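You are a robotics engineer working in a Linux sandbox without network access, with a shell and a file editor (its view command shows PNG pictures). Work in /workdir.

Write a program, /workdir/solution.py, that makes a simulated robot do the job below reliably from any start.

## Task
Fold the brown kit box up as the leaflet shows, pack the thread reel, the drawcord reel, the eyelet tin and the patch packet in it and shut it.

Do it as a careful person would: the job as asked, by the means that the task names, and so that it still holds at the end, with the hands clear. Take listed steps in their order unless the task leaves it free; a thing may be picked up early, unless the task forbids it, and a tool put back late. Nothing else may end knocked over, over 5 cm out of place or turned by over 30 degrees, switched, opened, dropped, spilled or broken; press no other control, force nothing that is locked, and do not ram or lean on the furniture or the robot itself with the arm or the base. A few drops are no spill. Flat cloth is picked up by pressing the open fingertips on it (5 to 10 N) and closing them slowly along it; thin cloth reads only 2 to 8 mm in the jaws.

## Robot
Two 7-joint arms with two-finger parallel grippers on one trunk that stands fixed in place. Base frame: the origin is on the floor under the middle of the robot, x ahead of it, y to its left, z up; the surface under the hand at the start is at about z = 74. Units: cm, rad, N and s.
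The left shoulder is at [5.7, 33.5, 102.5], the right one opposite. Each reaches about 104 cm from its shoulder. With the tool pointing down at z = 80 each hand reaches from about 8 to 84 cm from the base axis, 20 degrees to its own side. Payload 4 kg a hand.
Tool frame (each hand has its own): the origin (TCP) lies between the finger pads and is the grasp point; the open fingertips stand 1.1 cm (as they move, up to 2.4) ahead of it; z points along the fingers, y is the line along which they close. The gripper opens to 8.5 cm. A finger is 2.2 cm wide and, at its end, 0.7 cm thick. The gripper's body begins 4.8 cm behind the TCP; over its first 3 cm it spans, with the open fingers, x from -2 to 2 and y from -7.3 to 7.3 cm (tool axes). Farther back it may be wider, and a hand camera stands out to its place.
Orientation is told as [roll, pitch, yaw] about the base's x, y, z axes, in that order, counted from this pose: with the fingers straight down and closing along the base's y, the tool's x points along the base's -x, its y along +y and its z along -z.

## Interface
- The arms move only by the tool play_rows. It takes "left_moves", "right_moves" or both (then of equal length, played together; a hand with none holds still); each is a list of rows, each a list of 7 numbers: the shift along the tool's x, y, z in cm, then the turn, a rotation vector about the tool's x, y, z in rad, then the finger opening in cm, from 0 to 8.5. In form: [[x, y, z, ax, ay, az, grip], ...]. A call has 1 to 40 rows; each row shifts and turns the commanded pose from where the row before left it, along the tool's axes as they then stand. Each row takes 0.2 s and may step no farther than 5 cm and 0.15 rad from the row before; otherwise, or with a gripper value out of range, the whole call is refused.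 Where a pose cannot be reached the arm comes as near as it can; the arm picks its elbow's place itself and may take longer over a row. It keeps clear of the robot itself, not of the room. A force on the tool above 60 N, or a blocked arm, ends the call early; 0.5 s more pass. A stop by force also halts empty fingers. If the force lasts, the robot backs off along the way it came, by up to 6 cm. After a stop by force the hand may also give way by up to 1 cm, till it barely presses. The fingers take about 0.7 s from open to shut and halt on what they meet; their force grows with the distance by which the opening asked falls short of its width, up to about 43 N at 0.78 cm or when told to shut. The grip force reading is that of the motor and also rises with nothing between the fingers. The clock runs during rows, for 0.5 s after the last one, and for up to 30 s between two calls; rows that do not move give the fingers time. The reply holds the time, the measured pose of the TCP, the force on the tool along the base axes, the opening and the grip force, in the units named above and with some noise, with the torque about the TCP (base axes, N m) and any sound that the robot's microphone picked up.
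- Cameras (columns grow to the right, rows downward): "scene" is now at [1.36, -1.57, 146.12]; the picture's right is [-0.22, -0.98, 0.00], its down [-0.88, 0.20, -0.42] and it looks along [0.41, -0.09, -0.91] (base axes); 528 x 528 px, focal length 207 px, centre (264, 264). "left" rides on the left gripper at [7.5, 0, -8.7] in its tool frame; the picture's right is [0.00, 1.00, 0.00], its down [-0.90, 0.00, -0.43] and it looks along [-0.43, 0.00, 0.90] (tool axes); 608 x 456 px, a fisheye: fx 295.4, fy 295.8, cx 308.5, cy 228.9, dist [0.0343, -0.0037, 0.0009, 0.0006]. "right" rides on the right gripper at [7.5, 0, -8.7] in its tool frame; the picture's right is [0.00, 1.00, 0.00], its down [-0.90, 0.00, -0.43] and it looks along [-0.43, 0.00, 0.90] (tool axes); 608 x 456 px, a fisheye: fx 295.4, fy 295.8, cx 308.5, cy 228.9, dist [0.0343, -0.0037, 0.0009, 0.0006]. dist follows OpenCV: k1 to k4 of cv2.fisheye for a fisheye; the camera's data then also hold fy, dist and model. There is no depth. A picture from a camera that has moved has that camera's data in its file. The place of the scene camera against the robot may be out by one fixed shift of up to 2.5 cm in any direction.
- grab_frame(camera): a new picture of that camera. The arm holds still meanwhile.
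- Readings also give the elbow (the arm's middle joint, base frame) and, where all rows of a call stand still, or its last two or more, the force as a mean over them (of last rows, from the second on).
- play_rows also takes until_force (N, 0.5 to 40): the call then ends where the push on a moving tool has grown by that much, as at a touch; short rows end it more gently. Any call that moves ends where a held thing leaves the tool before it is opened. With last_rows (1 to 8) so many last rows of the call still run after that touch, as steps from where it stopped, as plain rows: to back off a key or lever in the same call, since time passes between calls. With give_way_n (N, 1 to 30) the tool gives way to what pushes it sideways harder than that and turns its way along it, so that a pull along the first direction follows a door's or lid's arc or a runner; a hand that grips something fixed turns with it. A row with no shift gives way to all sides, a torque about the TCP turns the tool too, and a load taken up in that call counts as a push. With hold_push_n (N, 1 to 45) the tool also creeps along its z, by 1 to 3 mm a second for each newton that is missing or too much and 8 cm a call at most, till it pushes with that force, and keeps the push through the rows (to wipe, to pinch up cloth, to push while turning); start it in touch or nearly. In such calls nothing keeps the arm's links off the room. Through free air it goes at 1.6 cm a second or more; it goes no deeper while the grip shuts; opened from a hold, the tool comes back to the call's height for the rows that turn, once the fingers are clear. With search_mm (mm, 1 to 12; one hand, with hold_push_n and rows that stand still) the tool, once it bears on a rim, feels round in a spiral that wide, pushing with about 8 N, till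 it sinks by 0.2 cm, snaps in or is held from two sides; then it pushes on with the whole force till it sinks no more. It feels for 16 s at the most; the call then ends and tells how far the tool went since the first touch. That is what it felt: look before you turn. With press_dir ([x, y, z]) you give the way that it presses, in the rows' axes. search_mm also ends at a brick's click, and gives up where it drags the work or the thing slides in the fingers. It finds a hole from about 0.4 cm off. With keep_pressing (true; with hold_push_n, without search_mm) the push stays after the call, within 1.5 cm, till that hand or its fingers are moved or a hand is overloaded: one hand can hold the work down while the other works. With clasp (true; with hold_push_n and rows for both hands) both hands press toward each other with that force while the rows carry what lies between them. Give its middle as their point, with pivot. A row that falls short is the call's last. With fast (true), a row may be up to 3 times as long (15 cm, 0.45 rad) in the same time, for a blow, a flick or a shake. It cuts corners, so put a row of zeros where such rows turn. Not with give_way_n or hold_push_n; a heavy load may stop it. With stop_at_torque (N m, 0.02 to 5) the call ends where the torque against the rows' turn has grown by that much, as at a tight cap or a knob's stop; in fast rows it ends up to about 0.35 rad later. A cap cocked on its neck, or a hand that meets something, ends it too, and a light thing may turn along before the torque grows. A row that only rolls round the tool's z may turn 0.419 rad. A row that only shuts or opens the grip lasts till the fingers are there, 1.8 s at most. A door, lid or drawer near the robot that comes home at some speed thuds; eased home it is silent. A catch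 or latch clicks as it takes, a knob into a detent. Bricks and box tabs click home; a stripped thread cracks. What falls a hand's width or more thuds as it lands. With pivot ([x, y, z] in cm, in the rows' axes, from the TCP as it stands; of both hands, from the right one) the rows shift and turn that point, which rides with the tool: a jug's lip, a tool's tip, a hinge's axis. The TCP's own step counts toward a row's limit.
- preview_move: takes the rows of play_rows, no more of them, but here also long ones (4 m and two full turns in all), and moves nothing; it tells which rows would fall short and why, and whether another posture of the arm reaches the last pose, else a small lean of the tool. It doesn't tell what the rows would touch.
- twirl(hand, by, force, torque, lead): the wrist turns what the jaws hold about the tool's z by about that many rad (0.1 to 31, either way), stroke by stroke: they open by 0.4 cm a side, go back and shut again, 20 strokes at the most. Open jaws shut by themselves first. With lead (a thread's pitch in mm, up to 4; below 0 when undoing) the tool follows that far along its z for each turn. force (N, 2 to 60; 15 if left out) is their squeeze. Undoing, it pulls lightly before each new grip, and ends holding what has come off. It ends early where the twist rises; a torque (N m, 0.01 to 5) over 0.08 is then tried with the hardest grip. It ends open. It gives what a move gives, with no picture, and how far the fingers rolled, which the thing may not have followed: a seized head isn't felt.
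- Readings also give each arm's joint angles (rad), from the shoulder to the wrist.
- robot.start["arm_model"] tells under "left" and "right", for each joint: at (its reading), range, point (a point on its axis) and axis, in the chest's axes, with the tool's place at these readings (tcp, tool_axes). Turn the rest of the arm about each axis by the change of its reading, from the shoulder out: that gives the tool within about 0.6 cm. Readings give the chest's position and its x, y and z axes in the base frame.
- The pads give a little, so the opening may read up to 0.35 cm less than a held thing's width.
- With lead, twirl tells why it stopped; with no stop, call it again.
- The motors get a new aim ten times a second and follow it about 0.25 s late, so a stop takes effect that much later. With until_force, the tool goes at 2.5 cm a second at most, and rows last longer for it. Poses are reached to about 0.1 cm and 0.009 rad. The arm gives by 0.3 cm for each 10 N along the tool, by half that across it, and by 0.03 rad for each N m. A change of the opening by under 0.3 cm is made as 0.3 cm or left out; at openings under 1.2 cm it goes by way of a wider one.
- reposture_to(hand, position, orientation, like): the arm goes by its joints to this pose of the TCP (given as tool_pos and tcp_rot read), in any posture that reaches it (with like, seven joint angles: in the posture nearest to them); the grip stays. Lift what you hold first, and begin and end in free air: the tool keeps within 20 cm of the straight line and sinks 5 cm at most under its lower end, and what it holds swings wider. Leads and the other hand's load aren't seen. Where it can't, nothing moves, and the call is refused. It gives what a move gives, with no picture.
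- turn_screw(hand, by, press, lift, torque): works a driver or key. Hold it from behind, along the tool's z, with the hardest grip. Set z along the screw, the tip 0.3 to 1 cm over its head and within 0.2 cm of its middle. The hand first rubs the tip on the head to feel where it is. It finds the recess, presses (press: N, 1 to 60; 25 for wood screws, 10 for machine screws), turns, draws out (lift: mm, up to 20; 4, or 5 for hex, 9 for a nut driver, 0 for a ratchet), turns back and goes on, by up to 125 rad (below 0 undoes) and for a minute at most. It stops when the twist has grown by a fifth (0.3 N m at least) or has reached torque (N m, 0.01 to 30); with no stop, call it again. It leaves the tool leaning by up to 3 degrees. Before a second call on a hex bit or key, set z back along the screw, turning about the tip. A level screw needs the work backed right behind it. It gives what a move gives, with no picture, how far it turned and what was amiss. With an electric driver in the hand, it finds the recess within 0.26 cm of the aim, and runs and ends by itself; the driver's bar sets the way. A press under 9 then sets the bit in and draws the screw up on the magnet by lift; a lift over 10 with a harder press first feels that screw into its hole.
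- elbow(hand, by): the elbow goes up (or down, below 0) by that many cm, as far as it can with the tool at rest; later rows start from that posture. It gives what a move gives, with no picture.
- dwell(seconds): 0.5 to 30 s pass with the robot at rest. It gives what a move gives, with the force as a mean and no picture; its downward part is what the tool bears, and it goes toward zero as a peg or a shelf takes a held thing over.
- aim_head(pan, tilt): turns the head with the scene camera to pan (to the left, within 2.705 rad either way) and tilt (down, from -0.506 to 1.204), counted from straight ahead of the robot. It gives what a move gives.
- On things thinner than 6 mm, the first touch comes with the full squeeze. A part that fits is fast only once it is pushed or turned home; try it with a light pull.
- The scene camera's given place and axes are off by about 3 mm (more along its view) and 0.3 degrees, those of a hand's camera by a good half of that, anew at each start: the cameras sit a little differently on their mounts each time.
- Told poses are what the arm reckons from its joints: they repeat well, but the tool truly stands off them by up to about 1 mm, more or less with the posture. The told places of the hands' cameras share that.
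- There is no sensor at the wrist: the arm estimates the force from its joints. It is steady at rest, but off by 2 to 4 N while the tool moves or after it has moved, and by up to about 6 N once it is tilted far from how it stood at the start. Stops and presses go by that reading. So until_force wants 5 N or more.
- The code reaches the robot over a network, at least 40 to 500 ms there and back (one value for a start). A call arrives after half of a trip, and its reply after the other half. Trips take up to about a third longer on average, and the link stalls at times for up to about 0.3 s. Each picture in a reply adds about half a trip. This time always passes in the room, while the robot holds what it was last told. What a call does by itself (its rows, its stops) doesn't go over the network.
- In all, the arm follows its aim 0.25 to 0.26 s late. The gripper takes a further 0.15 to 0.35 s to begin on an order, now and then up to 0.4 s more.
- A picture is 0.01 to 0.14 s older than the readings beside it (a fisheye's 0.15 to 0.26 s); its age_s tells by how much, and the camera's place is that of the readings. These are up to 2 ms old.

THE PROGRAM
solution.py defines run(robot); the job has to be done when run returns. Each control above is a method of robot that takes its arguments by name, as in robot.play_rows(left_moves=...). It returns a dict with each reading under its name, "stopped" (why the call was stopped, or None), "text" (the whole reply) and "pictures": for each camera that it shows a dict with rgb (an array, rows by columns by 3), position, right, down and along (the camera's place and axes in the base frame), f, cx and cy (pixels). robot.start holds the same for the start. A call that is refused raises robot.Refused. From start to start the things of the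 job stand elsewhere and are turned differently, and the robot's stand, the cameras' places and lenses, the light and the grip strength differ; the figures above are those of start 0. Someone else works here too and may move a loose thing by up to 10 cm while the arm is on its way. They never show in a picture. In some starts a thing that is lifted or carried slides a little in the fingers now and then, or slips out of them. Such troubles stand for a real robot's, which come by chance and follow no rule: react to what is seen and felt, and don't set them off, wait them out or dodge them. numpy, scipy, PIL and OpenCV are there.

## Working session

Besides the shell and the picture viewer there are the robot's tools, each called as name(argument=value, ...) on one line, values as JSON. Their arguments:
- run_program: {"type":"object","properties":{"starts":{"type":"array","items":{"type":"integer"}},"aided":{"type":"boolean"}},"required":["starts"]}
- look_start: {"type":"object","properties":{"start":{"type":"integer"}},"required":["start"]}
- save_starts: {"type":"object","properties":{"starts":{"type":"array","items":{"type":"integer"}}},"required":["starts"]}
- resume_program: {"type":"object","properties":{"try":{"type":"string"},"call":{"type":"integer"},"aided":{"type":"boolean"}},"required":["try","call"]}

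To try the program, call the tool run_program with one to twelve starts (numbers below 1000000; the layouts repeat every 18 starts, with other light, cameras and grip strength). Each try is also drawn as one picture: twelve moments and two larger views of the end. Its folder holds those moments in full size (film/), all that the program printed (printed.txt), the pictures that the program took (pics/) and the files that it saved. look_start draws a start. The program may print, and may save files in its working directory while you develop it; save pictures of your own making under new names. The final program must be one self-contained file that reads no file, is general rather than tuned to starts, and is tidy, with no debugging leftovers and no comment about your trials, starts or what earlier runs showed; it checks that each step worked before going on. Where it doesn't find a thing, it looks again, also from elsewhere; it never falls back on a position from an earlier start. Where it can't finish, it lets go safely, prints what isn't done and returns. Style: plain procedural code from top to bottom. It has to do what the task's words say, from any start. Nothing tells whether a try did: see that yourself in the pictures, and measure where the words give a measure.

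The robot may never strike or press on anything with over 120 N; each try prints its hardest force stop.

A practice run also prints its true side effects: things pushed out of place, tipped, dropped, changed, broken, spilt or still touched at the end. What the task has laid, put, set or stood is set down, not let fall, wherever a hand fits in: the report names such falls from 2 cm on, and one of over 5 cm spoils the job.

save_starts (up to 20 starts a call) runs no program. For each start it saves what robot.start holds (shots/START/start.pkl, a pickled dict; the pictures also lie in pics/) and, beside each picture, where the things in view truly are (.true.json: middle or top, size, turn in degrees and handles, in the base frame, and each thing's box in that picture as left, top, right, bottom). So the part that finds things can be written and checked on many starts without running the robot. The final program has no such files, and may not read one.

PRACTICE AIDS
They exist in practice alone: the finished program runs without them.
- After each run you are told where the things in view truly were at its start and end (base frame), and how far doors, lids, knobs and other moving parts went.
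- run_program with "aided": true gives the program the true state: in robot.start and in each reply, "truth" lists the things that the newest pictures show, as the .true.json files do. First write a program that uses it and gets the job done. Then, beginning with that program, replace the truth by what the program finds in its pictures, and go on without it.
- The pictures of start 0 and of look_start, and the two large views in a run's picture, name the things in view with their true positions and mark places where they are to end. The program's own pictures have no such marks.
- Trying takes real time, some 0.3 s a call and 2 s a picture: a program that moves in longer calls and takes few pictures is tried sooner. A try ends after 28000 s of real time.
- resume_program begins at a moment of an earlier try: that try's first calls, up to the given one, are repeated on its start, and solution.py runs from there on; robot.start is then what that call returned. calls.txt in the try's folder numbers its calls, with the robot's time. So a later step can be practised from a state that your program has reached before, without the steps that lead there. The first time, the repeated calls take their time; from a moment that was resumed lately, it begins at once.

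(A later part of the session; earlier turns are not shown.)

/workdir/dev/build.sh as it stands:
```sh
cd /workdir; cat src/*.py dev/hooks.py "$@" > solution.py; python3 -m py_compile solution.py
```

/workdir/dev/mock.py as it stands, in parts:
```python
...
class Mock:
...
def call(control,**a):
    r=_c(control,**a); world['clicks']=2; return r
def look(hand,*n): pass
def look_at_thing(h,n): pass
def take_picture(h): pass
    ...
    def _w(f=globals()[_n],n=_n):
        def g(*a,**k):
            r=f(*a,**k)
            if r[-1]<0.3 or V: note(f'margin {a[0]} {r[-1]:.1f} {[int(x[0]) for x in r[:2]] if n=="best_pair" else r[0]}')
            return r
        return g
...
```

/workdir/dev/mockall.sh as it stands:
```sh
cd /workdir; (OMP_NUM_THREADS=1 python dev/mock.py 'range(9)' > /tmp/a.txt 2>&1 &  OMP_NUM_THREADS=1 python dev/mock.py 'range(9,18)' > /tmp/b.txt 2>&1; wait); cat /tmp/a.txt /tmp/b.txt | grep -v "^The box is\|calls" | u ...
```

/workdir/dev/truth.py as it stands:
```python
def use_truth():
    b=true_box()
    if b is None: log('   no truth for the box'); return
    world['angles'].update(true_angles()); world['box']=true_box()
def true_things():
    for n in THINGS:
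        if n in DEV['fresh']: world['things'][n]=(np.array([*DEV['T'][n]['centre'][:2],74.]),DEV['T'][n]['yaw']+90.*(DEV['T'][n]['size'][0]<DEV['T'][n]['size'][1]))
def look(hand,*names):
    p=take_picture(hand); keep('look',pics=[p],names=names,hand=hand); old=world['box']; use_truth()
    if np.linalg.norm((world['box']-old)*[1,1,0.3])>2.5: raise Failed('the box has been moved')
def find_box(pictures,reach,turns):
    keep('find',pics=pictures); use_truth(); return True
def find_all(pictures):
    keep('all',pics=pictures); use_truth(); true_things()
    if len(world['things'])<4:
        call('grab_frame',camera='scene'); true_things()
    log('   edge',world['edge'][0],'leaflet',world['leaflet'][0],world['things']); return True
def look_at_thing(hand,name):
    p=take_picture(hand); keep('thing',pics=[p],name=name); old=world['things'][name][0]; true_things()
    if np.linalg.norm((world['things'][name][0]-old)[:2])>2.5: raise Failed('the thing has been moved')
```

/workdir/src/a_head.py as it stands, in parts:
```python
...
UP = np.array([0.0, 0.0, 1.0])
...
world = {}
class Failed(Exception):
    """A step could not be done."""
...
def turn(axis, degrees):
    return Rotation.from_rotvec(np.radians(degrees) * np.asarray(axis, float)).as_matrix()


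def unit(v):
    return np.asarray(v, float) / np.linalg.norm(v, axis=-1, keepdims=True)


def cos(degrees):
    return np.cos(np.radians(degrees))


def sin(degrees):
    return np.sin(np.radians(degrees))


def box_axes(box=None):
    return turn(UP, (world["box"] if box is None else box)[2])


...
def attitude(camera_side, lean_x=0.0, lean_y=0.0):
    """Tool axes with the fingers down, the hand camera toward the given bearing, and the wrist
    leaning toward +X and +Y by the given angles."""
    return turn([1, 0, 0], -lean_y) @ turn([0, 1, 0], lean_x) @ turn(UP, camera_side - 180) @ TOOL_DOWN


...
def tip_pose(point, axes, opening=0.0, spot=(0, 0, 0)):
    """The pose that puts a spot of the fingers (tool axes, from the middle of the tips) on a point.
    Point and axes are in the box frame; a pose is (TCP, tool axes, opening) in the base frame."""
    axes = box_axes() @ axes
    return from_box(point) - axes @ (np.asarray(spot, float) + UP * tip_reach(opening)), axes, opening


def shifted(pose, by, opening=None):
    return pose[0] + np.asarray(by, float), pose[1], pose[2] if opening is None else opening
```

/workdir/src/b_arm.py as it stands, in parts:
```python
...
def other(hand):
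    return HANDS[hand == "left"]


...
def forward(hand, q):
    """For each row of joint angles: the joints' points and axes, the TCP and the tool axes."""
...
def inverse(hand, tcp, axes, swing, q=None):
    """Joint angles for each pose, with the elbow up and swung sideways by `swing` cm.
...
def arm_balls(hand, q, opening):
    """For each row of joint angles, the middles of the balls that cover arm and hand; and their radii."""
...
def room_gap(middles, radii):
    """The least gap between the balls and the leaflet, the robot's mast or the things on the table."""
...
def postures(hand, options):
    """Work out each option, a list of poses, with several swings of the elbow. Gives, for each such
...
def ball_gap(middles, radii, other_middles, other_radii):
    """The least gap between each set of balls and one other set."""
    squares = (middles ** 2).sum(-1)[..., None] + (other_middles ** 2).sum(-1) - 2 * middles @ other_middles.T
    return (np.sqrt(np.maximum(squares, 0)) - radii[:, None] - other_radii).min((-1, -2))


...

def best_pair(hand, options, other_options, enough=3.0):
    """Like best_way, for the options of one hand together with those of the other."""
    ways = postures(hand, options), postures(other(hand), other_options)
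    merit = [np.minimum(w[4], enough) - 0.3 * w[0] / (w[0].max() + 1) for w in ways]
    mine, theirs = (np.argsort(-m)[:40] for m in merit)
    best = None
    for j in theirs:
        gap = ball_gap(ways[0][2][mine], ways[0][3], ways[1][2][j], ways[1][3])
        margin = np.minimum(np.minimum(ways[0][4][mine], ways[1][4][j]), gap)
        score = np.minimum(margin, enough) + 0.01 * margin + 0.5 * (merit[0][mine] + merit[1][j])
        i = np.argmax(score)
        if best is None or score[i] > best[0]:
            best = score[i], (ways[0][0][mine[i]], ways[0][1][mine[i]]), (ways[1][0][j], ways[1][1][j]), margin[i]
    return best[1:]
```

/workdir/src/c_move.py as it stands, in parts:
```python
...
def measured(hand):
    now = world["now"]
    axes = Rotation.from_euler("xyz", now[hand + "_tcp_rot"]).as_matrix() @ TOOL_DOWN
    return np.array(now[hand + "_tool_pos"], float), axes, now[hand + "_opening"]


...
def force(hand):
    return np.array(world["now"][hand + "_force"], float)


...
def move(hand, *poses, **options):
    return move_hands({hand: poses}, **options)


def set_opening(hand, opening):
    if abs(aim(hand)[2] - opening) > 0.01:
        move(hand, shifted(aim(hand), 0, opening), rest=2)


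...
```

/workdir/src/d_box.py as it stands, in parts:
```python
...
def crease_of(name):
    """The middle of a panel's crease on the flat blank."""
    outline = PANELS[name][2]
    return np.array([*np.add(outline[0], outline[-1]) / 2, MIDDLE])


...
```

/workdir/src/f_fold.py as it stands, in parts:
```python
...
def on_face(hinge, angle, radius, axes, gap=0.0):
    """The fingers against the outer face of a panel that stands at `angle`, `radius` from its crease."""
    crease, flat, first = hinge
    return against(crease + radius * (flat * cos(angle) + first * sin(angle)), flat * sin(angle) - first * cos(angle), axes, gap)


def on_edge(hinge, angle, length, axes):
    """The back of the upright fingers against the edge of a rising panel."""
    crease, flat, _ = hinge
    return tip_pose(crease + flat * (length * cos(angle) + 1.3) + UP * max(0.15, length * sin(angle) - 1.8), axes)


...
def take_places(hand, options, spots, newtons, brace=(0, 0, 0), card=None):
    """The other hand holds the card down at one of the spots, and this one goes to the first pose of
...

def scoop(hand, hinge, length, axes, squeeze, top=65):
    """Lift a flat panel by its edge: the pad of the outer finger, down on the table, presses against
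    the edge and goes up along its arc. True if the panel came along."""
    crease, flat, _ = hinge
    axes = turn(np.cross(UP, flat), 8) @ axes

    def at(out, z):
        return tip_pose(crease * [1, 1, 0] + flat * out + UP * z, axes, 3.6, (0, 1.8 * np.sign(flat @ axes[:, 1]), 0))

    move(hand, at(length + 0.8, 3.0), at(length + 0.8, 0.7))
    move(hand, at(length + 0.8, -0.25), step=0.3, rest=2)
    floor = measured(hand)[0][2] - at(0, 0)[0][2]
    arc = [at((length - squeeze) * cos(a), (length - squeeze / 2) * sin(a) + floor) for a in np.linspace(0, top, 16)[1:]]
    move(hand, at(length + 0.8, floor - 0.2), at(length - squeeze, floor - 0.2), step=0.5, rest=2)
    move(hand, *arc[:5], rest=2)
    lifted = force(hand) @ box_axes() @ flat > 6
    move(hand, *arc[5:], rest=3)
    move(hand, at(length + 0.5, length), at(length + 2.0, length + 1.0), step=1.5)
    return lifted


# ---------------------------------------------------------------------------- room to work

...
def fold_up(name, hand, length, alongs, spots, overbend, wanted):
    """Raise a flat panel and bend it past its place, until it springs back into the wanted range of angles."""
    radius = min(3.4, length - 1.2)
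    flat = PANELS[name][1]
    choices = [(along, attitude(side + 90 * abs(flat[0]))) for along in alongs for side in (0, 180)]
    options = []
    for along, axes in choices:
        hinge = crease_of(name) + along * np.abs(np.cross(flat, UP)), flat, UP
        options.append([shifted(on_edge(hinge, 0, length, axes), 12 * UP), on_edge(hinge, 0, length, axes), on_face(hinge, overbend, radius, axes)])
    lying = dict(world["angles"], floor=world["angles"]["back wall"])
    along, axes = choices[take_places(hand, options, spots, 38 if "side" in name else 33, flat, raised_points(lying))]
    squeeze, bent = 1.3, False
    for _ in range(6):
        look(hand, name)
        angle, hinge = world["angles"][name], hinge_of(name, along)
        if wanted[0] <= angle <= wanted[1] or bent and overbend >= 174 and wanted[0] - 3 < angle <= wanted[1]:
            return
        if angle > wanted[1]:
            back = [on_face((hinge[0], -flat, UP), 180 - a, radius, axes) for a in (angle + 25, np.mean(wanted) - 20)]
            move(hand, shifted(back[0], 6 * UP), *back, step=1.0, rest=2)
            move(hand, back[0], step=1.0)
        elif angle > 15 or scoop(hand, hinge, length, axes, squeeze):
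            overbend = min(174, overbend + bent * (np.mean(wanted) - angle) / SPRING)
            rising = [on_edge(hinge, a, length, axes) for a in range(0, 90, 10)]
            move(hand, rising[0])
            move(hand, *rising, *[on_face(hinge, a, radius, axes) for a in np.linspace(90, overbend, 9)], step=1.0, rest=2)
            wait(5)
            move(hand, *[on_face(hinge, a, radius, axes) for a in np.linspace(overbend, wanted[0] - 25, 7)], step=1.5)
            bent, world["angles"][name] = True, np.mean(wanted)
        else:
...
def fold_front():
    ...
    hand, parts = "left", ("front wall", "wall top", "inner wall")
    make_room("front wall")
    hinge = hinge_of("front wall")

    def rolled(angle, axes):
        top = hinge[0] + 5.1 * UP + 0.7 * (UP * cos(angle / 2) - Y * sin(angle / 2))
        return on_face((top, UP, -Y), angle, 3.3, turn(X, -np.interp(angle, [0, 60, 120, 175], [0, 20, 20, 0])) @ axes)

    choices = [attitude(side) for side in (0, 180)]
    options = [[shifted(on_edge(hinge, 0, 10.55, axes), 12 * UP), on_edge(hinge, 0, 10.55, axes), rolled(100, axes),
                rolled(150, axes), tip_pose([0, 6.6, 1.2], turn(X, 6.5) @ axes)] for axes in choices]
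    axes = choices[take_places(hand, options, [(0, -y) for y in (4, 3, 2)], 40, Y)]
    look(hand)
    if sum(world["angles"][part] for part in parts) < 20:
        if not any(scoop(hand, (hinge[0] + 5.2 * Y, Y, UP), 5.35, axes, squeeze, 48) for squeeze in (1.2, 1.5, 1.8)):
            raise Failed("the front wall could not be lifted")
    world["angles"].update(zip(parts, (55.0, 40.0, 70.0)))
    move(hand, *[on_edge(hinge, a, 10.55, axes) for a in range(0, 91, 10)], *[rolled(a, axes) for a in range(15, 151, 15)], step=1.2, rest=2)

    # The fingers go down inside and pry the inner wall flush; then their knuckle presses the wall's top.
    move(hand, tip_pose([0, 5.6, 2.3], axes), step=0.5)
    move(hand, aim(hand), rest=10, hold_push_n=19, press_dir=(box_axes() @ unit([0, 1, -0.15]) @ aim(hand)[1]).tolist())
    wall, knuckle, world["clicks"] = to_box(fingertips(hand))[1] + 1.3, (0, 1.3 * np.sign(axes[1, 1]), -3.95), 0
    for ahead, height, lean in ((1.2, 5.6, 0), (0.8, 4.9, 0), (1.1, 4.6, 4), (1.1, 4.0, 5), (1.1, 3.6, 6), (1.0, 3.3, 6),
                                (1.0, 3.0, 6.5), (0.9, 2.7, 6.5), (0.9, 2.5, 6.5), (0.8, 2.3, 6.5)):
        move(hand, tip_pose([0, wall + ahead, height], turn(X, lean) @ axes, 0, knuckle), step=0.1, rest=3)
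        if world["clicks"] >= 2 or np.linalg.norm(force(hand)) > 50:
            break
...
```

```bash
cd /workdir && python - <<'E'
p='src/f_fold.py'; s=open(p).read()
old=s[s.index('def scoop('):s.index('# ---------------------------------------------------------------------------- room to work')]
new='''def pad_at(hinge, out, height, axes):
    """The fingers a little open, with the pad of the outer one facing a crease from `out` away."""
    crease, flat, _ = hinge
    axes = turn(np.cross(UP, flat), 8) @ axes
    return tip_pose(crease * [1, 1, 0] + flat * out + UP * height, axes, 3.6, (0, 1.8 * np.sign(flat @ axes[:, 1]), 0))


def scoop(hand, hinge, length, axes, squeeze, top):
    """Lift a flat panel by its edge: a finger's pad, pressed on the table, pushes against the edge and
    goes up along its arc. True if the panel came along."""
    def at(out, height):
        return pad_at(hinge, out, height, axes)

    move(hand, at(length + 0.8, 3.0), at(length + 0.8, 0.7))
    move(hand, at(length + 0.8, -0.25), step=0.3, rest=2)
    floor = measured(hand)[0][2] - at(0, 0)[0][2]
    arc = [at((length - squeeze) * cos(a), (length - squeeze / 2) * sin(a) + floor) for a in np.linspace(0, top, 16)[1:]]
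    move(hand, at(length + 0.8, floor - 0.2), at(length - squeeze, floor - 0.2), step=0.5, rest=2)
    move(hand, *arc[:5], rest=2)
    lifted = force(hand) @ box_axes() @ hinge[1] > 6
    move(hand, *arc[5:], rest=3)
    move(hand, at(length + 0.5, length), at(length + 3.5, length + 1.0), step=1.5)
    set_opening(hand, 0.0)
    return lifted


'''
s=s.replace(old,new)
s=s.replace('''        options.append([shifted(on_edge(hinge, 0, length, axes), 12 * UP), on_edge(hinge, 0, length, axes), on_face(hinge, overbend, radius, axes)])
''','''        options.append([pad_at(hinge, length + 0.8, height, axes) for height in (12, 0)] +
                       [on_edge(hinge, 0, length, axes), on_face(hinge, overbend, radius, axes)])
''')
s=s.replace('squeeze, bent = 1.3, False','squeeze, bent = 1.2, False')
s=s.replace('''        if angle > wanted[1]:
            back''','''        if angle > 15:
            set_opening(hand, 0.0)
        if angle > wanted[1]:
            back''')
s=s.replace('scoop(hand, hinge, length, axes, squeeze):','scoop(hand, hinge, length, axes, squeeze, 60):')
old=s[s.index('    choices = [attitude(side) for side in (0, 180)]\n    options = [[shifted(on_edge(hinge, 0, 10.55'):s.index('    # The fingers go down inside and pry')]
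new='''    def raised(angle, axes):
        spin = turn(X, angle)
        return on_face((hinge[0] + 5.8 * spin @ Y, spin @ Y, spin @ UP), 60, 3.0, turn(X, -np.interp(angle, [30, 90], [35, 20])) @ axes)

    inner, choices = (crease_of("inner wall"), Y, UP), [attitude(side) for side in (0, 180)]
    options = [[pad_at(inner, 5.55, 12, axes), pad_at(inner, 5.55, 0, axes), shifted(raised(0, axes), box_axes() @ [0, 3, -1.2]),
                rolled(100, axes), rolled(150, axes), tip_pose([0, 6.6, 1.2], turn(X, 6.5) @ axes)] for axes in choices]
    axes = choices[take_places(hand, options, [(0, -y) for y in (4, 3, 2)], 40, Y)]
    look(hand)

    # The inner wall's crease is worked soft first: were the wall top to give before it, the tabs would jam on the floor.
    if sum(world["angles"][part] for part in parts) < 20:
        if not any(scoop(hand, inner, 4.75, axes, squeeze, 75) for squeeze in (1.2, 1.5, 1.8)):
            raise Failed("the front wall could not be lifted")
    world["angles"].update(zip(parts, (55.0, 20.0, 80.0)))
    move(hand, *[shifted(raised(0, axes), box_axes() @ by) for by in ([0, 3.5, 4], [0, 3, -1.2])])
    move(hand, *[raised(a, axes) for a in range(0, 91, 10)], *[rolled(a, axes) for a in range(75, 151, 15)], step=1.0, rest=2)

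'''
s=s.replace(old,new)
open(p,'w').write(s)
E
sh dev/mockall.sh | grep -v slide | head -50; sh dev/build.sh dev/truth.py
```

```text
0 True box [ 46.1 -20.8  13. ] edge 25.6 leaflet [ 63.7 -21.6]
     ! margin left -0.6 [5, 12] take_places<fold_up<fold_side
Trying to fold the near side up: there is no room for both hands at the box
     ! margin left -0.6 [5, 12] take_places<fold_up<fold_side
Trying to fold the near side up: there is no room for both hands at the box
     ! margin left -0.6 [5, 12] take_places<fold_up<fold_side
Trying to fold the near side up: there is no room for both hands at the box
     ! margin left -0.6 [5, 12] take_places<fold_up<fold_side
Trying to fold the near side up: there is no room for both hands at the box
Not done: fold the near side up; fold the far side up; fold the front ears in; fold the back ears in; fold and lock the front wall; raise the back wal
1 True box [ 39.9 -17.3 -32. ] edge 25.0 leaflet [61.5 -9. ]
     ! sweep -0.0 travel<park<make_way
2 True box [ 44.1 -22.2  -2. ] edge 29.2 leaflet [ 68.4 -27.8]
3 True box [ 37.9 -28.4  -9. ] edge 23.5 leaflet [ 61.8 -17.2]
4 True box [ 63.2 -22.8  11. ] edge 49.6 leaflet [ 88.2 -27.7]
     ! margin left -0.7 [0, 3] take_places<fold_front
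Trying to fold and lock the front wall: there is no room for both hands at the box
     ! margin left -0.7 [0, 3] take_places<fold_front
Trying to fold and lock the front wall: there is no room for both hands at the box
     ! margin left -0.7 [0, 3] take_places<fold_front
Trying to fold and lock the front wall: there is no room for both hands at the box
     ! margin left -0.7 [0, 3] take_places<fold_front
Trying to fold and lock the front wall: there is no room for both hands at the box
Not done: fold and lock the front wall; raise the back wall; fold the near wing; fold the far wing; fold the flap; set the tray on its floor; pack the
5 True box [ 41.9 -15.2  -7. ] edge 20.5 leaflet [ 57.9 -10.2]
     ! margin left -0.8 [0, 3] take_places<fold_front
Trying to fold and lock the front wall: there is no room for both hands at the box
     ! margin left -0.8 [0, 3] take_places<fold_front
Trying to fold and lock the front wall: there is no room for both hands at the box
     ! margin left -0.8 [0, 3] take_places<fold_front
Trying to fold and lock the front wall: there is no room for both hands at the box
     ! margin left -0.8 [0, 3] take_places<fold_front
Trying to fold and lock the front wall: there is no room for both hands at the box
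Not done: fold and lock the front wall; raise the back wall; fold the near wing; fold the far wing; fold the flap; set the tray on its floor; pack the
6 True box [ 39.3 -22.1   0. ] edge 20.5 leaflet [ 55.6 -10.4]
7 True box [ 40.2 -17.4   8. ] edge 24.1 leaflet [ 63.5 -15. ]
     ! margin left -0.6 [5, 12] take_places<fold_up<fold_side
Trying to fold the near side up: there is no room for both hands at the box
     ! margin left -0.6 [5, 12] take_places<fold_up<fold_side
Trying to fold the near side up: there is no room for both hands at the box
     ! margin left -0.6 [5, 12] take_places<fold_up<fold_side
Trying to fold the near side up: there is no room for both hands at the box
     ! margin left -0.6 [5, 12] take_places<fold_up<fold_side
Trying to fold the near side up: there is no room for both hands at the box
Not done: fold the near side up; fold the far side up; fold the front ears in; fold the back ears in; fold and lock the front wall; raise the back wal
8 True box [ 51.9 -11.1 -33. ] edge 29.8 leaflet [ 68.5 -10.4]
9 True box [ 50.9 -29.4  15. ] edge 28.6 leaflet [ 67.5 -35.1]
10 True box [ 45.2 -14.3  -5. ] edge 29.2 leaflet [ 69. -22.]
11 True box [ 39.6 -17.3  18. ] edge 24.1 leaflet [ 59.1 -13. ]
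     ! margin left -0.6 [5, 12] take_places<fold_up<fold_side
```

```bash
cd /workdir && cat >> /tmp/dbg.py <<'E'
E
python - <<'E'
p='/workdir/dev/mock.py'; s=open(p).read()
s=s.replace("            return r\n        return g\n    globals()[_n]=_w()","""            if r[-1]<0 and n=='best_pair':
                for h,o,(i,q) in ((a[0],a[1],r[0]),(other(a[0]),a[2],r[1])): print('       ',h,[why(h,p) for p in o[i]])
                raise SystemExit if len(sys.argv)>2 else Failed('x')
            return r
        return g
    globals()[_n]=_w()
def why(h,p):
    q,m=inverse(h,p[0][None],p[1][None],np.zeros(1)); q=(q+np.pi)%(2*np.pi)-np.pi; L=np.array(world['arms'][h]['range']); L[3,0]=.45
    d=15*np.minimum(q-L[:,0],L[:,1]-q)[0]; b=arm_balls(h,q,p[2]); T=world['things']; g=room_gap(*b)[0]; world['things']={}; g2=room_gap(*b)[0]; world['things']=T
    return f"j{d.argmin()+1}:{d.min():.1f} room {g:.1f}/{g2:.1f} miss {m[0]:.1f}\"""")
open(p,'w').write(s)
E
for i in 0 4 5; do OMP_NUM_THREADS=1 python dev/mock.py "[$i]" x 2>&1 | tail -3 | cut -c1-260; done
```

```text
     ! margin left -0.6 [5, 12] take_places<fold_up<fold_side
        left ['j4:12.1 room 4.3/4.3 miss 0.0', 'j4:13.6 room 5.2/5.2 miss 0.0', 'j4:13.3 room 6.4/6.4 miss 0.0', 'j4:11.2 room 10.9/10.9 miss 0.0']
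        right ['j6:10.3 room 12.7/12.7 miss 0.0', 'j6:13.8 room 7.4/7.4 miss 0.0']
     ! margin left -0.7 [0, 3] take_places<fold_front
        left ['j4:11.4 room 9.6/17.2 miss 0.0', 'j4:12.9 room 1.6/17.2 miss 0.0', 'j4:15.6 room -0.7/17.3 miss 0.0', 'j4:10.6 room 13.6/17.2 miss 0.0', 'j4:8.5 room 13.6/16.7 miss 0.0', 'j4:4.6 room 13.4/16.0 miss 0.0']
        right ['j4:15.3 room 17.2/17.2 miss 0.0', 'j4:14.0 room 17.2/17.2 miss 0.0']
     ! margin left -0.8 [0, 3] take_places<fold_front
        left ['j4:10.8 room 11.5/11.5 miss 0.0', 'j4:9.3 room 7.6/12.7 miss 0.0', 'j4:3.0 room 4.2/17.1 miss 0.0', 'j4:12.6 room 10.9/10.9 miss 0.0', 'j4:15.4 room 10.2/10.2 miss 0.0', 'j4:11.5 room 9.3/9.3 miss 0.0']
        right ['j4:6.4 room 17.2/17.2 miss 0.0', 'j4:4.9 room 13.7/13.7 miss 0.0']
```

```bash
cd /workdir && python - <<'E'
p='/workdir/dev/mock.py'; s=open(p).read()
s=s.replace("print('       ',h,[why(h,p) for p in o[i]])","print('       ',h,[why(h,p,q,(r[1][1],a[2][r[1][0]][-1]) if h==a[0] else None) for p in o[i]])")
s=s.replace("def why(h,p):\n    q,m=inverse(h,p[0][None],p[1][None],np.zeros(1));","""def why(h,p,q0,o):
    def sol(h,p,q0):
        pts=forward(h,q0[None])[0][0]; sw=np.array([(pts[3]-pts[1])@unit(np.cross(UP,pts[5]-pts[1]))]); return inverse(h,p[0][None],p[1][None],sw,q0[None].copy())
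    q,m=sol(h,p,q0); pg=''
    if o:
        B=arm_balls(other(h),sol(other(h),o[1],o[0])[0],0); A=arm_balls(h,q,p[2]); D=np.linalg.norm(A[0][0][:,None]-B[0][0],axis=2)-A[1][:,None]-B[1]; pg=f' pair {D.min():.1f} {[int(x) for x in np.unravel_index(D.argmin(),D.shape)]}'
    pass;""")
s=s.replace("""miss {m[0]:.1f}\"""","""miss {m[0]:.1f}\"+pg""")
open(p,'w').write(s)
p='src/f_fold.py'; s=open(p).read()
s=s.replace('''    def raised(angle, axes):
        spin = turn(X, angle)
        return on_face((hinge[0] + 5.8 * spin @ Y, spin @ Y, spin @ UP), 60, 3.0, turn(X, -np.interp(angle, [30, 90], [35, 20])) @ axes)
''','''    def raised(angle, axes):
        spin = turn(X, angle)
        return on_face((hinge[0] + 5.8 * spin @ Y, spin @ Y, spin @ UP), 60, 3.0, turn(X, -np.interp(angle, [30, 90], [33, 20])) @ axes)

    def behind(height, axes):
        return tip_pose([0, 19.9, height], turn(X, -15) @ axes)
''')
s=s.replace("shifted(raised(0, axes), box_axes() @ [0, 3, -1.2]),","behind(1.3, axes), raised(0, axes),")
s=s.replace("move(hand, *[shifted(raised(0, axes), box_axes() @ by) for by in ([0, 3.5, 4], [0, 3, -1.2])])","move(hand, behind(6, axes), behind(1.3, axes))")
open(p,'w').write(s)
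E
for i in 0 4 5; do OMP_NUM_THREADS=1 python dev/mock.py "[$i]" x 2>&1 | tail -3 | cut -c1-460; done
```

```text
     ! margin left -0.6 [5, 12] take_places<fold_up<fold_side
        left ['j6:11.6 room 14.6/14.6 miss 0.0 pair 4.9 [33, 25]', 'j4:13.3 room 13.9/13.9 miss 0.0 pair 5.9 [33, 24]', 'j4:13.0 room 14.6/14.6 miss 0.0 pair 7.0 [33, 24]', 'j4:10.9 room 16.5/16.5 miss 0.0 pair -0.6 [18, 18]']
        right ['j6:10.4 room 12.7/12.7 miss 0.0', 'j6:13.8 room 7.4/7.4 miss 0.0']
     ! margin right -1.6 [2, 9] take_places<fold_up<fold_wing
        right ['j4:-1.0 room 16.5/16.5 miss 0.6 pair 6.1 [27, 33]', 'j4:0.6 room 10.1/10.1 miss 0.0 pair 2.2 [29, 33]', 'j4:3.9 room 9.9/9.9 miss 0.0 pair 4.5 [4, 13]', 'j6:-3.8 room 17.2/17.2 miss 0.0 pair -0.5 [4, 3]']
        left ['j4:3.5 room 17.3/17.3 miss 0.0', 'j4:4.5 room 17.3/17.3 miss 0.0']
     slide [ 41.9 -15.2  -7. ] -> [ 38.1 -21.2   9. ] [2.4, -4.0, 1.8, 7.6, 1.7, 7.1, 1.1]
The box is folded, packed and shut.
    187 calls 6 s
```

```bash
cd /workdir && python - <<'E'
p='src/b_arm.py'; s=open(p).read()
old=s[s.index('def best_pair('):]
new='''def best_pair(hand, options, other_options, enough=3.0):
    """Like best_way, for the options of one hand together with those of the other."""
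    ways = postures(hand, options), postures(other(hand), other_options)
    merit = [np.minimum(w[4], enough) - w[0] / (w[0].max() + 1) for w in ways]
    mine, theirs = np.argsort(-merit[0])[:20], np.argsort(-merit[1])[:400]
    best = None
    for i in mine:
        gap = ball_gap(ways[1][2][theirs], ways[1][3], ways[0][2][i], ways[0][3])
        margin = np.minimum(np.minimum(ways[0][4][i], ways[1][4][theirs]), gap)
        score = 2 * np.minimum(margin, 1.2) + 0.01 * margin + 0.5 * (merit[0][i] + merit[1][theirs])
        j = theirs[np.argmax(score)]
        if best is None or score.max() > best[0]:
            best = score.max(), (ways[0][0][i], ways[0][1][i]), (ways[1][0][j], ways[1][1][j]), margin[np.argmax(score)]
    return best[1:]
'''
s=s.replace(old,new); open(p,'w').write(s)
E
time sh dev/mockall.sh | grep -v "slide\|True box\|^Not done" | uniq | head -30
```

```text
     ! sweep -0.0 travel<park<make_way
     ! margin right -1.3 [1, 143] take_places<fold_up<fold_wing
        right ['j4:-0.7 room 16.5/16.5 miss 0.6 pair 5.8 [9, 13]', 'j4:0.9 room 10.1/10.1 miss 0.1 pair 2.4 [3, 4]', 'j4:4.2 room 9.9/9.9 miss 0.0 pai
        left ['j4:6.4 room 16.3/16.3 miss 0.0', 'j4:6.6 room 16.2/16.2 miss 0.0']
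Trying to fold the far wing: x
     ! margin right -1.2 [1, 143] take_places<fold_up<fold_wing
        right ['j4:-0.7 room 16.5/16.5 miss 0.5 pair 5.8 [9, 13]', 'j4:0.9 room 10.1/10.1 miss 0.1 pair 2.5 [3, 4]', 'j4:4.2 room 9.9/9.9 miss 0.0 pai
        left ['j4:6.4 room 16.3/16.3 miss 0.0', 'j4:6.6 room 16.2/16.2 miss 0.0']
Trying to fold the far wing: x
     ! margin right -1.2 [1, 143] take_places<fold_up<fold_wing
        right ['j4:-0.7 room 16.5/16.5 miss 0.5 pair 5.8 [9, 13]', 'j4:0.9 room 10.1/10.1 miss 0.1 pair 2.5 [3, 4]', 'j4:4.2 room 9.9/9.9 miss 0.0 pai
        left ['j4:6.4 room 16.3/16.3 miss 0.0', 'j4:6.6 room 16.2/16.2 miss 0.0']
Trying to fold the far wing: x
     ! margin right -1.2 [1, 143] take_places<fold_up<fold_wing
        right ['j4:-0.7 room 16.5/16.5 miss 0.5 pair 5.8 [9, 13]', 'j4:0.9 room 10.1/10.1 miss 0.1 pair 2.5 [3, 4]', 'j4:4.2 room 9.9/9.9 miss 0.0 pai
        left ['j4:6.4 room 16.3/16.3 miss 0.0', 'j4:6.6 room 16.2/16.2 miss 0.0']
Trying to fold the far wing: x
12 False box [ 47.6 -18.8 -14. ] edge 28.3 leaflet [ 63.2 -14. ]
real	1m14.849s
user	2m8.270s
sys	0m19.402s
```

```bash
cd /workdir && sed -i 's/axes = turn(np.cross(UP, flat), 8) @ axes/axes = turn(np.cross(UP, flat), 5.5) @ axes/; s/axes, 3.6, (0, 1.8 \* np.sign/axes, 5.0, (0, 2.5 * np.sign/' src/f_fold.py && sh dev/mockall.sh | grep -v "slide\|True box\|^Not done" | sort | uniq | head -20; sh dev/build.sh dev/truth.py
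```

```text
     ! sweep -0.0 travel<park<make_way
12 False box [ 47.6 -18.8 -14. ] edge 28.3 leaflet [ 63.2 -14. ]
```

run_program(starts=[2,1,6,4], aided=true)

```text
start 2: the program ran to its end; ended at 1015 s after 417 calls; force stops 0; side effects: none; picture: runs/059_start2/film.png
truly, at the start (base frame, cm): brown kit box middle [44.1, -22.2, 74.1], turned 178.0 degrees; thread reel middle [36.9, 2.9, 75.6], turned 80.0 degrees; brown kit box inside top [44.1, -22.3, 74.3], turned 178.0 degrees; drawcord reel middle [48.8, 15.1, 75.2], turned 59.0 degrees; eyelet tin middle [37.3, 10.6, 75.0], turned -76.0 degrees; patch packet middle [49.5, 2.9, 75.1], turned -96.0 degrees; red long-sleeved top middle [69.1, 29.3, 76.4], its own corners (two of the hem, then the upper outer ends) [[70.4, 38.9, 74.5], [77.9, 20.7, 74.3], [71.6, 25.0, 74.8], [63.6, 28.7, 74.3]], the middle of its top edge [75.7, 31.7, 74.1], 20% lying open; brown kit box left side middle [54.3, -22.4, 74.1], turned to -0.0 degrees (shut 90.0, open 0.0); brown kit box left front ear middle [54.6, -11.7, 74.1], turned to -0.0 degrees (shut 90.0, open 0.0); brown kit box front wall middle [44.4, -11.4, 74.1], turned to -0.0 degrees (shut 90.0, open 0.0); brown kit box inner wall middle [44.6, -5.7, 74.1], turned to 0.0 degrees (shut 90.0, open 0.0); brown kit box wall top middle [44.5, -8.6, 74.1], turned to -0.0 degrees (shut 90.0, open 0.0); brown kit box left back ear middle [54.0, -33.1, 74.1], turned to 0.0 degrees (shut 90.0, open 0.0); brown kit box back wall middle [43.8, -32.9, 74.1], turned to -0.0 degrees (shut 90.0, open 0.0); brown kit box right side middle [33.9, -21.9, 74.1], turned to -0.0 degrees (shut 90.0, open 0.0); brown kit box right front ear middle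 [34.2, -11.2, 74.1], turned to -0.0 degrees (shut 90.0, open 0.0)
truly, at the end (base frame, cm): brown kit box middle [46.0, -20.0, 79.4], turned -180.0 degrees; thread reel middle [36.9, 2.9, 75.6], turned 80.0 degrees; brown kit box inside top [46.0, -20.2, 79.4], turned -180.0 degrees; drawcord reel middle [48.8, 15.1, 75.2], turned 59.0 degrees; eyelet tin middle [37.3, 10.6, 75.0], turned -76.0 degrees; patch packet middle [49.5, 2.9, 75.1], turned -96.0 degrees; brown kit box wall top middle [46.0, -17.3, 88.4], turned to 86.1 degrees (shut 90.0, open 0.0); brown kit box lid flap middle [46.2, -47.1, 76.2], turned to 76.8 degrees (shut 90.0, open 0.0); brown kit box left side middle [53.7, -21.6, 81.4], turned to 89.6 degrees (shut 90.0, open 0.0); brown kit box right side middle [38.5, -21.7, 81.4], turned to 91.3 degrees (shut 90.0, open 0.0); brown kit box inner wall middle [46.0, -16.0, 86.2], turned to 93.0 degrees (shut 90.0, open 0.0); brown kit box left lid wing middle [53.0, -39.3, 76.1], turned to 99.5 degrees (shut 90.0, open 0.0); brown kit box right lid wing middle [39.3, -39.4, 76.1], turned to 98.4 degrees (shut 90.0, open 0.0); brown kit box left back ear middle [50.9, -27.8, 76.2], turned to 85.8 degrees (shut 90.0, open 0.0); brown kit box right back ear middle [41.4, -27.7, 76.2], turned to 88.6 degrees (shut 90.0, open 0.0); brown kit box front wall middle [46.0, -15.4, 86.6], turned to 89.5 degrees (shut 90.0, open 0.0)
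truly, parts that move: brown kit box left side turns from 90 (shut) to 0 (open) degrees: -0 at the start, -0 to 153.4 on the way, 89.6 at the end; brown kit box left front ear turns from 90 (shut) to 0 (open) degrees: -0 at the start, -53.1 to 145 on the way, 89.6 at the end; brown kit box front wall turns from 90 (shut) to 0 (open) degrees: -0 at the start, -0.1 to 90.7 on the way, 89.5 at the end; brown kit box inner wall turns from 90 (shut) to 0 (open) degrees: 0 at the start, 0 to 135.1 on the way, 93 at the end; brown kit box wall top turns from 90 (shut) to 0 (open) degrees: -0 at the start, -0 to 87.4 on the way, 86.1 at the end; brown kit box left back ear turns from 90 (shut) to 0 (open) degrees: 0 at the start, -53 to 149.1 on the way, 85.8 at the end; brown kit box back wall turns from 90 (shut) to 0 (open) degrees: -0 at the start, -0 to 91 on the way, 40.1 at the end; brown kit box right side turns from 90 (shut) to 0 (open) degrees: -0 at the start, -0 to 157 on the way, 91.3 at the end
Trying to fold the flap: the flap could not be folded
Trying to fold the flap: the flap could not be folded
Trying to fold the flap: the flap could not be folded
Trying to fold the flap: the flap could not be folded
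Not done: fold the flap; set the tray on its floor; pack the patch packet; pack the thread reel; pack the drawcord reel; pack the eyelet tin; shut the lid

start 1: the program ran to its end; ended at 930 s after 410 calls; force stops 0; side effects: none; picture: runs/059_start1/film.png
truly, at the start (base frame, cm): brown kit box middle [39.9, -17.3, 74.1], turned 148.0 degrees; thread reel middle [36.4, 18.8, 75.6], turned 109.0 degrees; brown kit box inside top [39.8, -17.4, 74.3], turned 148.0 degrees; drawcord reel middle [41.8, 25.9, 75.2], turned 128.0 degrees; eyelet tin middle [31.6, 27.1, 75.0], turned -79.0 degrees; patch packet middle [43.9, 17.6, 75.1], turned -93.0 degrees; red long-sleeved top middle [64.1, 44.3, 76.4], its own corners (two of the hem, then the upper outer ends) [[65.4, 53.9, 74.5], [72.9, 35.7, 74.3], [66.6, 40.0, 74.8], [58.6, 43.7, 74.3]], the middle of its top edge [70.7, 46.7, 74.1], 20% lying open; brown kit box left back ear middle [42.9, -31.7, 74.1], turned to 0.0 degrees (shut 90.0, open 0.0); brown kit box left side middle [48.6, -22.7, 74.1], turned to -0.0 degrees (shut 90.0, open 0.0); brown kit box left lid wing middle [36.5, -40.2, 74.1], turned to 0.0 degrees (shut 90.0, open 0.0); brown kit box back wall middle [34.2, -26.4, 74.1], turned to -0.0 degrees (shut 90.0, open 0.0); brown kit box left front ear middle [54.2, -13.5, 74.1], turned to -0.0 degrees (shut 90.0, open 0.0); brown kit box lid middle [28.9, -35.1, 74.1], turned to -0.0 degrees (shut 90.0, open 0.0); leaflet middle [70.8, -9.8, 87.3], turned -88.0 degrees; brown kit box front wall middle [45.5, -8.2, 74.1], turned to -0.0 degrees (shut 90.0, open 0.0); brown kit box right back ear middle [25.6, -21.0, 74.1], turned to 0.0 degrees (shut 90.0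, open 0.0)
truly, at the end (base frame, cm): brown kit box middle [46.5, -16.8, 74.1], turned 176.0 degrees; brown kit box inside top [46.5, -17.0, 74.3], turned 176.0 degrees; brown kit box lid middle [46.4, -17.5, 79.3], turned to 92.3 degrees (shut 90.0, open 0.0); brown kit box wall top middle [47.0, -8.9, 79.3], turned to 88.8 degrees (shut 90.0, open 0.0); brown kit box lid flap middle [46.9, -9.8, 77.2], turned to 87.4 degrees (shut 90.0, open 0.0); brown kit box inner wall middle [46.9, -9.3, 76.7], turned to 90.4 degrees (shut 90.0, open 0.0); brown kit box front wall middle [47.0, -8.6, 76.7], turned to 89.5 degrees (shut 90.0, open 0.0); brown kit box right lid wing middle [39.6, -16.7, 77.3], turned to 99.2 degrees (shut 90.0, open 0.0); brown kit box left lid wing middle [53.3, -17.6, 77.3], turned to 100.6 degrees (shut 90.0, open 0.0); brown kit box right side middle [38.9, -16.3, 76.7], turned to 91.2 degrees (shut 90.0, open 0.0); brown kit box left side middle [54.1, -17.3, 76.7], turned to 91.0 degrees (shut 90.0, open 0.0); brown kit box back wall middle [46.0, -25.0, 76.7], turned to 87.5 degrees (shut 90.0, open 0.0); brown kit box left back ear middle [50.7, -24.9, 76.7], turned to 89.5 degrees (shut 90.0, open 0.0); leaflet middle [70.8, -9.8, 87.3], turned -88.0 degrees
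truly, parts that move: brown kit box left back ear turns from 90 (shut) to 0 (open) degrees: 0 at the start, -69.2 to 150.4 on the way, 89.5 at the end; brown kit box left side turns from 90 (shut) to 0 (open) degrees: -0 at the start, -0 to 158.1 on the way, 91 at the end; brown kit box left lid wing turns from 90 (shut) to 0 (open) degrees: 0 at the start, 0 to 169.1 on the way, 100.6 at the end; brown kit box back wall turns from 90 (shut) to 0 (open) degrees: -0 at the start, -0 to 91.2 on the way, 87.5 at the end; brown kit box left front ear turns from 90 (shut) to 0 (open) degrees: -0 at the start, -69.3 to 165.9 on the way, 89.6 at the end; brown kit box lid turns from 90 (shut) to 0 (open) degrees: -0 at the start, -0.3 to 92.3 on the way, 92.3 at the end; brown kit box front wall turns from 90 (shut) to 0 (open) degrees: -0 at the start, -0 to 90.7 on the way, 89.5 at the end; brown kit box right back ear turns from 90 (shut) to 0 (open) degrees: 0 at the start, -70.1 to 157 on the way, 90 at the end
Trying to pack the thread reel: stopped in row 5 (left hand): the held thing left the tool; the commanded pose is now the measured one
The box is folded, packed and shut.

start 6: the program ran to its end; ended at 536 s after 243 calls; force stops 1, the hardest at 60 N; side effects: none; picture: runs/059_start6/film.png
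truly, at the start (base frame, cm): brown kit box middle [39.3, -22.1, 74.1], turned 180.0 degrees; thread reel middle [32.7, 13.0, 75.6], turned 76.0 degrees; brown kit box inside top [39.3, -22.3, 74.3], turned 180.0 degrees; drawcord reel middle [41.5, 23.2, 75.2], turned 94.0 degrees; eyelet tin middle [30.8, 22.9, 75.0], turned -107.0 degrees; patch packet middle [38.9, 11.5, 75.1], turned -85.0 degrees; red long-sleeved top middle [59.1, 39.3, 76.4], its own corners (two of the hem, then the upper outer ends) [[60.4, 48.9, 74.5], [67.9, 30.7, 74.3], [61.5, 35.0, 74.8], [53.6, 38.8, 74.3]], the middle of its top edge [65.7, 41.7, 74.1], 20% lying open; leaflet middle [64.3, -10.6, 87.3], turned -84.0 degrees; brown kit box front wall middle [39.4, -11.4, 74.1], turned to -0.0 degrees (shut 90.0, open 0.0); brown kit box left front ear middle [49.6, -11.5, 74.1], turned to -0.0 degrees (shut 90.0, open 0.0); brown kit box wall top middle [39.4, -8.5, 74.1], turned to -0.0 degrees (shut 90.0, open 0.0); brown kit box inner wall middle [39.5, -5.7, 74.1], turned to 0.0 degrees (shut 90.0, open 0.0); brown kit box left side middle [49.6, -22.2, 74.1], turned to -0.0 degrees (shut 90.0, open 0.0); brown kit box right front ear middle [29.2, -11.3, 74.1], turned to -0.0 degrees (shut 90.0, open 0.0); brown kit box right side middle [29.1, -22.0, 74.1], turned to -0.0 degrees (shut 90.0, open 0.0); brown kit box back wall middle [39.2, -32.8, 74.1], turned to -0.0 degrees (shut 90.0, open 0.0)
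truly, at the end (base frame, cm): brown kit box middle [37.8, -21.4, 74.2], turned -171.0 degrees; thread reel middle [32.7, 13.0, 75.6], turned 76.0 degrees; brown kit box inside top [37.9, -21.6, 74.3], turned -171.0 degrees; drawcord reel middle [41.5, 23.2, 75.2], turned 94.0 degrees; eyelet tin middle [30.8, 22.9, 75.0], turned -107.0 degrees; patch packet middle [38.9, 11.5, 75.1], turned -85.0 degrees; brown kit box left front ear middle [41.3, -12.7, 76.7], turned to 85.1 degrees (shut 90.0, open 0.0); brown kit box left back ear middle [43.8, -28.4, 76.7], turned to 90.3 degrees (shut 90.0, open 0.0); brown kit box right front ear middle [32.0, -14.3, 76.6], turned to 88.0 degrees (shut 90.0, open 0.0); brown kit box right back ear middle [34.4, -29.9, 76.6], turned to 88.4 degrees (shut 90.0, open 0.0); brown kit box inner wall middle [35.7, -7.3, 77.9], turned to 63.8 degrees (shut 90.0, open 0.0); brown kit box right side middle [30.4, -22.6, 76.7], turned to 91.7 degrees (shut 90.0, open 0.0); brown kit box left side middle [45.4, -20.2, 76.7], turned to 89.6 degrees (shut 90.0, open 0.0); brown kit box front wall middle [36.2, -10.9, 74.7], turned to 12.1 degrees (shut 90.0, open 0.0); brown kit box wall top middle [35.8, -8.1, 75.3], turned to 2.5 degrees (shut 90.0, open 0.0); brown kit box back wall middle [39.5, -32.0, 74.2], turned to 0.0 degrees (shut 90.0, open 0.0)
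truly, parts that move: brown kit box front wall turns from 90 (shut) to 0 (open) degrees: -0 at the start, -0.1 to 89.9 on the way, 12.1 at the end; brown kit box left front ear turns from 90 (shut) to 0 (open) degrees: -0 at the start, -68.7 to 147 on the way, 85.1 at the end; brown kit box wall top turns from 90 (shut) to 0 (open) degrees: -0 at the start, -0 to 11.2 on the way, 2.5 at the end; brown kit box inner wall turns from 90 (shut) to 0 (open) degrees: 0 at the start, 0 to 137.8 on the way, 63.8 at the end; brown kit box left side turns from 90 (shut) to 0 (open) degrees: -0 at the start, -0 to 157.9 on the way, 89.6 at the end; brown kit box right front ear turns from 90 (shut) to 0 (open) degrees: -0 at the start, -69.3 to 152 on the way, 88 at the end; brown kit box right side turns from 90 (shut) to 0 (open) degrees: -0 at the start, -0 to 158.1 on the way, 91.7 at the end; brown kit box back wall turns from 90 (shut) to 0 (open) degrees: -0 at the start, -0 to -0 on the way, 0 at the end
Trying to fold and lock the front wall: stopped in row 9 (right hand): the force on the tool passed its limit at 60 N (the readings are from after the stop); the commanded pose is now the measured one
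Trying to fold and lock the front wall: the inner wall's tabs did not click in
Trying to fold and lock the front wall: the inner wall's tabs did not click in
Trying to fold and lock the front wall: the inner wall's tabs did not click in
Not done: fold and lock the front wall; raise the back wall; fold the near wing; fold the far wing; fold the flap; set the tray on its floor; pack the patch packet; pack the thread reel; pack the drawcord reel; pack the eyelet tin; shut the lid

start 4: the program ran to its end; ended at 806 s after 322 calls; force stops 0; side effects: none; picture: runs/059_start4/film.png
truly, at the start (base frame, cm): brown kit box middle [63.2, -22.8, 74.1], turned -169.0 degrees; thread reel middle [58.0, 12.5, 75.6], turned 111.0 degrees; brown kit box inside top [63.3, -23.0, 74.3], turned -169.0 degrees; drawcord reel middle [71.0, 18.9, 75.2], turned 61.0 degrees; eyelet tin middle [59.1, 19.1, 75.0], turned -121.0 degrees; patch packet middle [71.6, 5.5, 75.1], turned -118.0 degrees; brown kit box right front ear middle [51.2, -14.1, 74.1], turned to -0.0 degrees (shut 90.0, open 0.0); brown kit box right side middle [53.2, -24.7, 74.1], turned to -0.0 degrees (shut 90.0, open 0.0); brown kit box front wall middle [61.2, -12.3, 74.1], turned to -0.0 degrees (shut 90.0, open 0.0); brown kit box wall top middle [60.7, -9.4, 74.1], turned to -0.0 degrees (shut 90.0, open 0.0); brown kit box inner wall middle [60.2, -6.6, 74.1], turned to 0.0 degrees (shut 90.0, open 0.0); brown kit box right back ear middle [55.2, -35.2, 74.1], turned to 0.0 degrees (shut 90.0, open 0.0); brown kit box back wall middle [65.2, -33.4, 74.1], turned to -0.0 degrees (shut 90.0, open 0.0); brown kit box left front ear middle [71.3, -10.4, 74.1], turned to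 -0.0 degrees (shut 90.0, open 0.0); brown kit box left side middle [73.3, -20.9, 74.1], turned to -0.0 degrees (shut 90.0, open 0.0)
truly, at the end (base frame, cm): brown kit box middle [59.1, -11.6, 79.4], turned -168.0 degrees; thread reel middle [58.0, 12.5, 75.6], turned 111.0 degrees; brown kit box inside top [59.2, -11.8, 79.4], turned -168.0 degrees; drawcord reel middle [71.0, 18.9, 75.2], turned 61.0 degrees; eyelet tin middle [59.1, 19.1, 75.0], turned -121.0 degrees; patch packet middle [71.6, 5.5, 75.1], turned -118.0 degrees; brown kit box wall top middle [58.6, -8.9, 88.4], turned to 80.8 degrees (shut 90.0, open 0.0); brown kit box inner wall middle [58.3, -7.6, 86.3], turned to 98.3 degrees (shut 90.0, open 0.0); brown kit box front wall middle [58.2, -7.0, 86.6], turned to 89.5 degrees (shut 90.0, open 0.0); brown kit box right side middle [52.0, -14.7, 81.4], turned to 91.0 degrees (shut 90.0, open 0.0); brown kit box left side middle [66.9, -11.6, 81.4], turned to 91.4 degrees (shut 90.0, open 0.0); brown kit box right back ear middle [56.0, -20.0, 76.3], turned to 89.3 degrees (shut 90.0, open 0.0); brown kit box left back ear middle [65.3, -18.0, 76.3], turned to 89.5 degrees (shut 90.0, open 0.0); brown kit box right lid wing middle [56.3, -31.9, 76.1], turned to 100.1 degrees (shut 90.0, open 0.0); brown kit box lid middle [63.0, -30.2, 74.1], turned to -0.0 degrees (shut 90.0, open 0.0); brown kit box back wall middle [60.9, -20.2, 74.1], turned to 40.0 degrees (shut 90.0, open 0.0)
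truly, parts that move: brown kit box right front ear turns from 90 (shut) to 0 (open) degrees: -0 at the start, -68.3 to 148.1 on the way, 89.6 at the end; brown kit box right side turns from 90 (shut) to 0 (open) degrees: -0 at the start, -0 to 157.8 on the way, 91 at the end; brown kit box front wall turns from 90 (shut) to 0 (open) degrees: -0 at the start, -0 to 90.7 on the way, 89.5 at the end; brown kit box wall top turns from 90 (shut) to 0 (open) degrees: -0 at the start, -0 to 83.2 on the way, 80.8 at the end; brown kit box inner wall turns from 90 (shut) to 0 (open) degrees: 0 at the start, 0 to 138.2 on the way, 98.3 at the end; brown kit box right back ear turns from 90 (shut) to 0 (open) degrees: 0 at the start, -68.3 to 154.9 on the way, 89.3 at the end; brown kit box back wall turns from 90 (shut) to 0 (open) degrees: -0 at the start, -0 to 90.9 on the way, 40 at the end; brown kit box left front ear turns from 90 (shut) to 0 (open) degrees: -0 at the start, -72.4 to 157.2 on the way, 89.6 at the end
Trying to fold the front ears in: the box has been moved
Trying to fold the far wing: there is no room for both hands at the box
Trying to fold the far wing: there is no room for both hands at the box
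Trying to fold the far wing: there is no room for both hands at the box
Trying to fold the far wing: there is no room for both hands at the box
Not done: fold the far wing; fold the flap; set the tray on its floor; pack the patch packet; pack the thread reel; pack the drawcord reel; pack the eyelet tin; shut the lid
```

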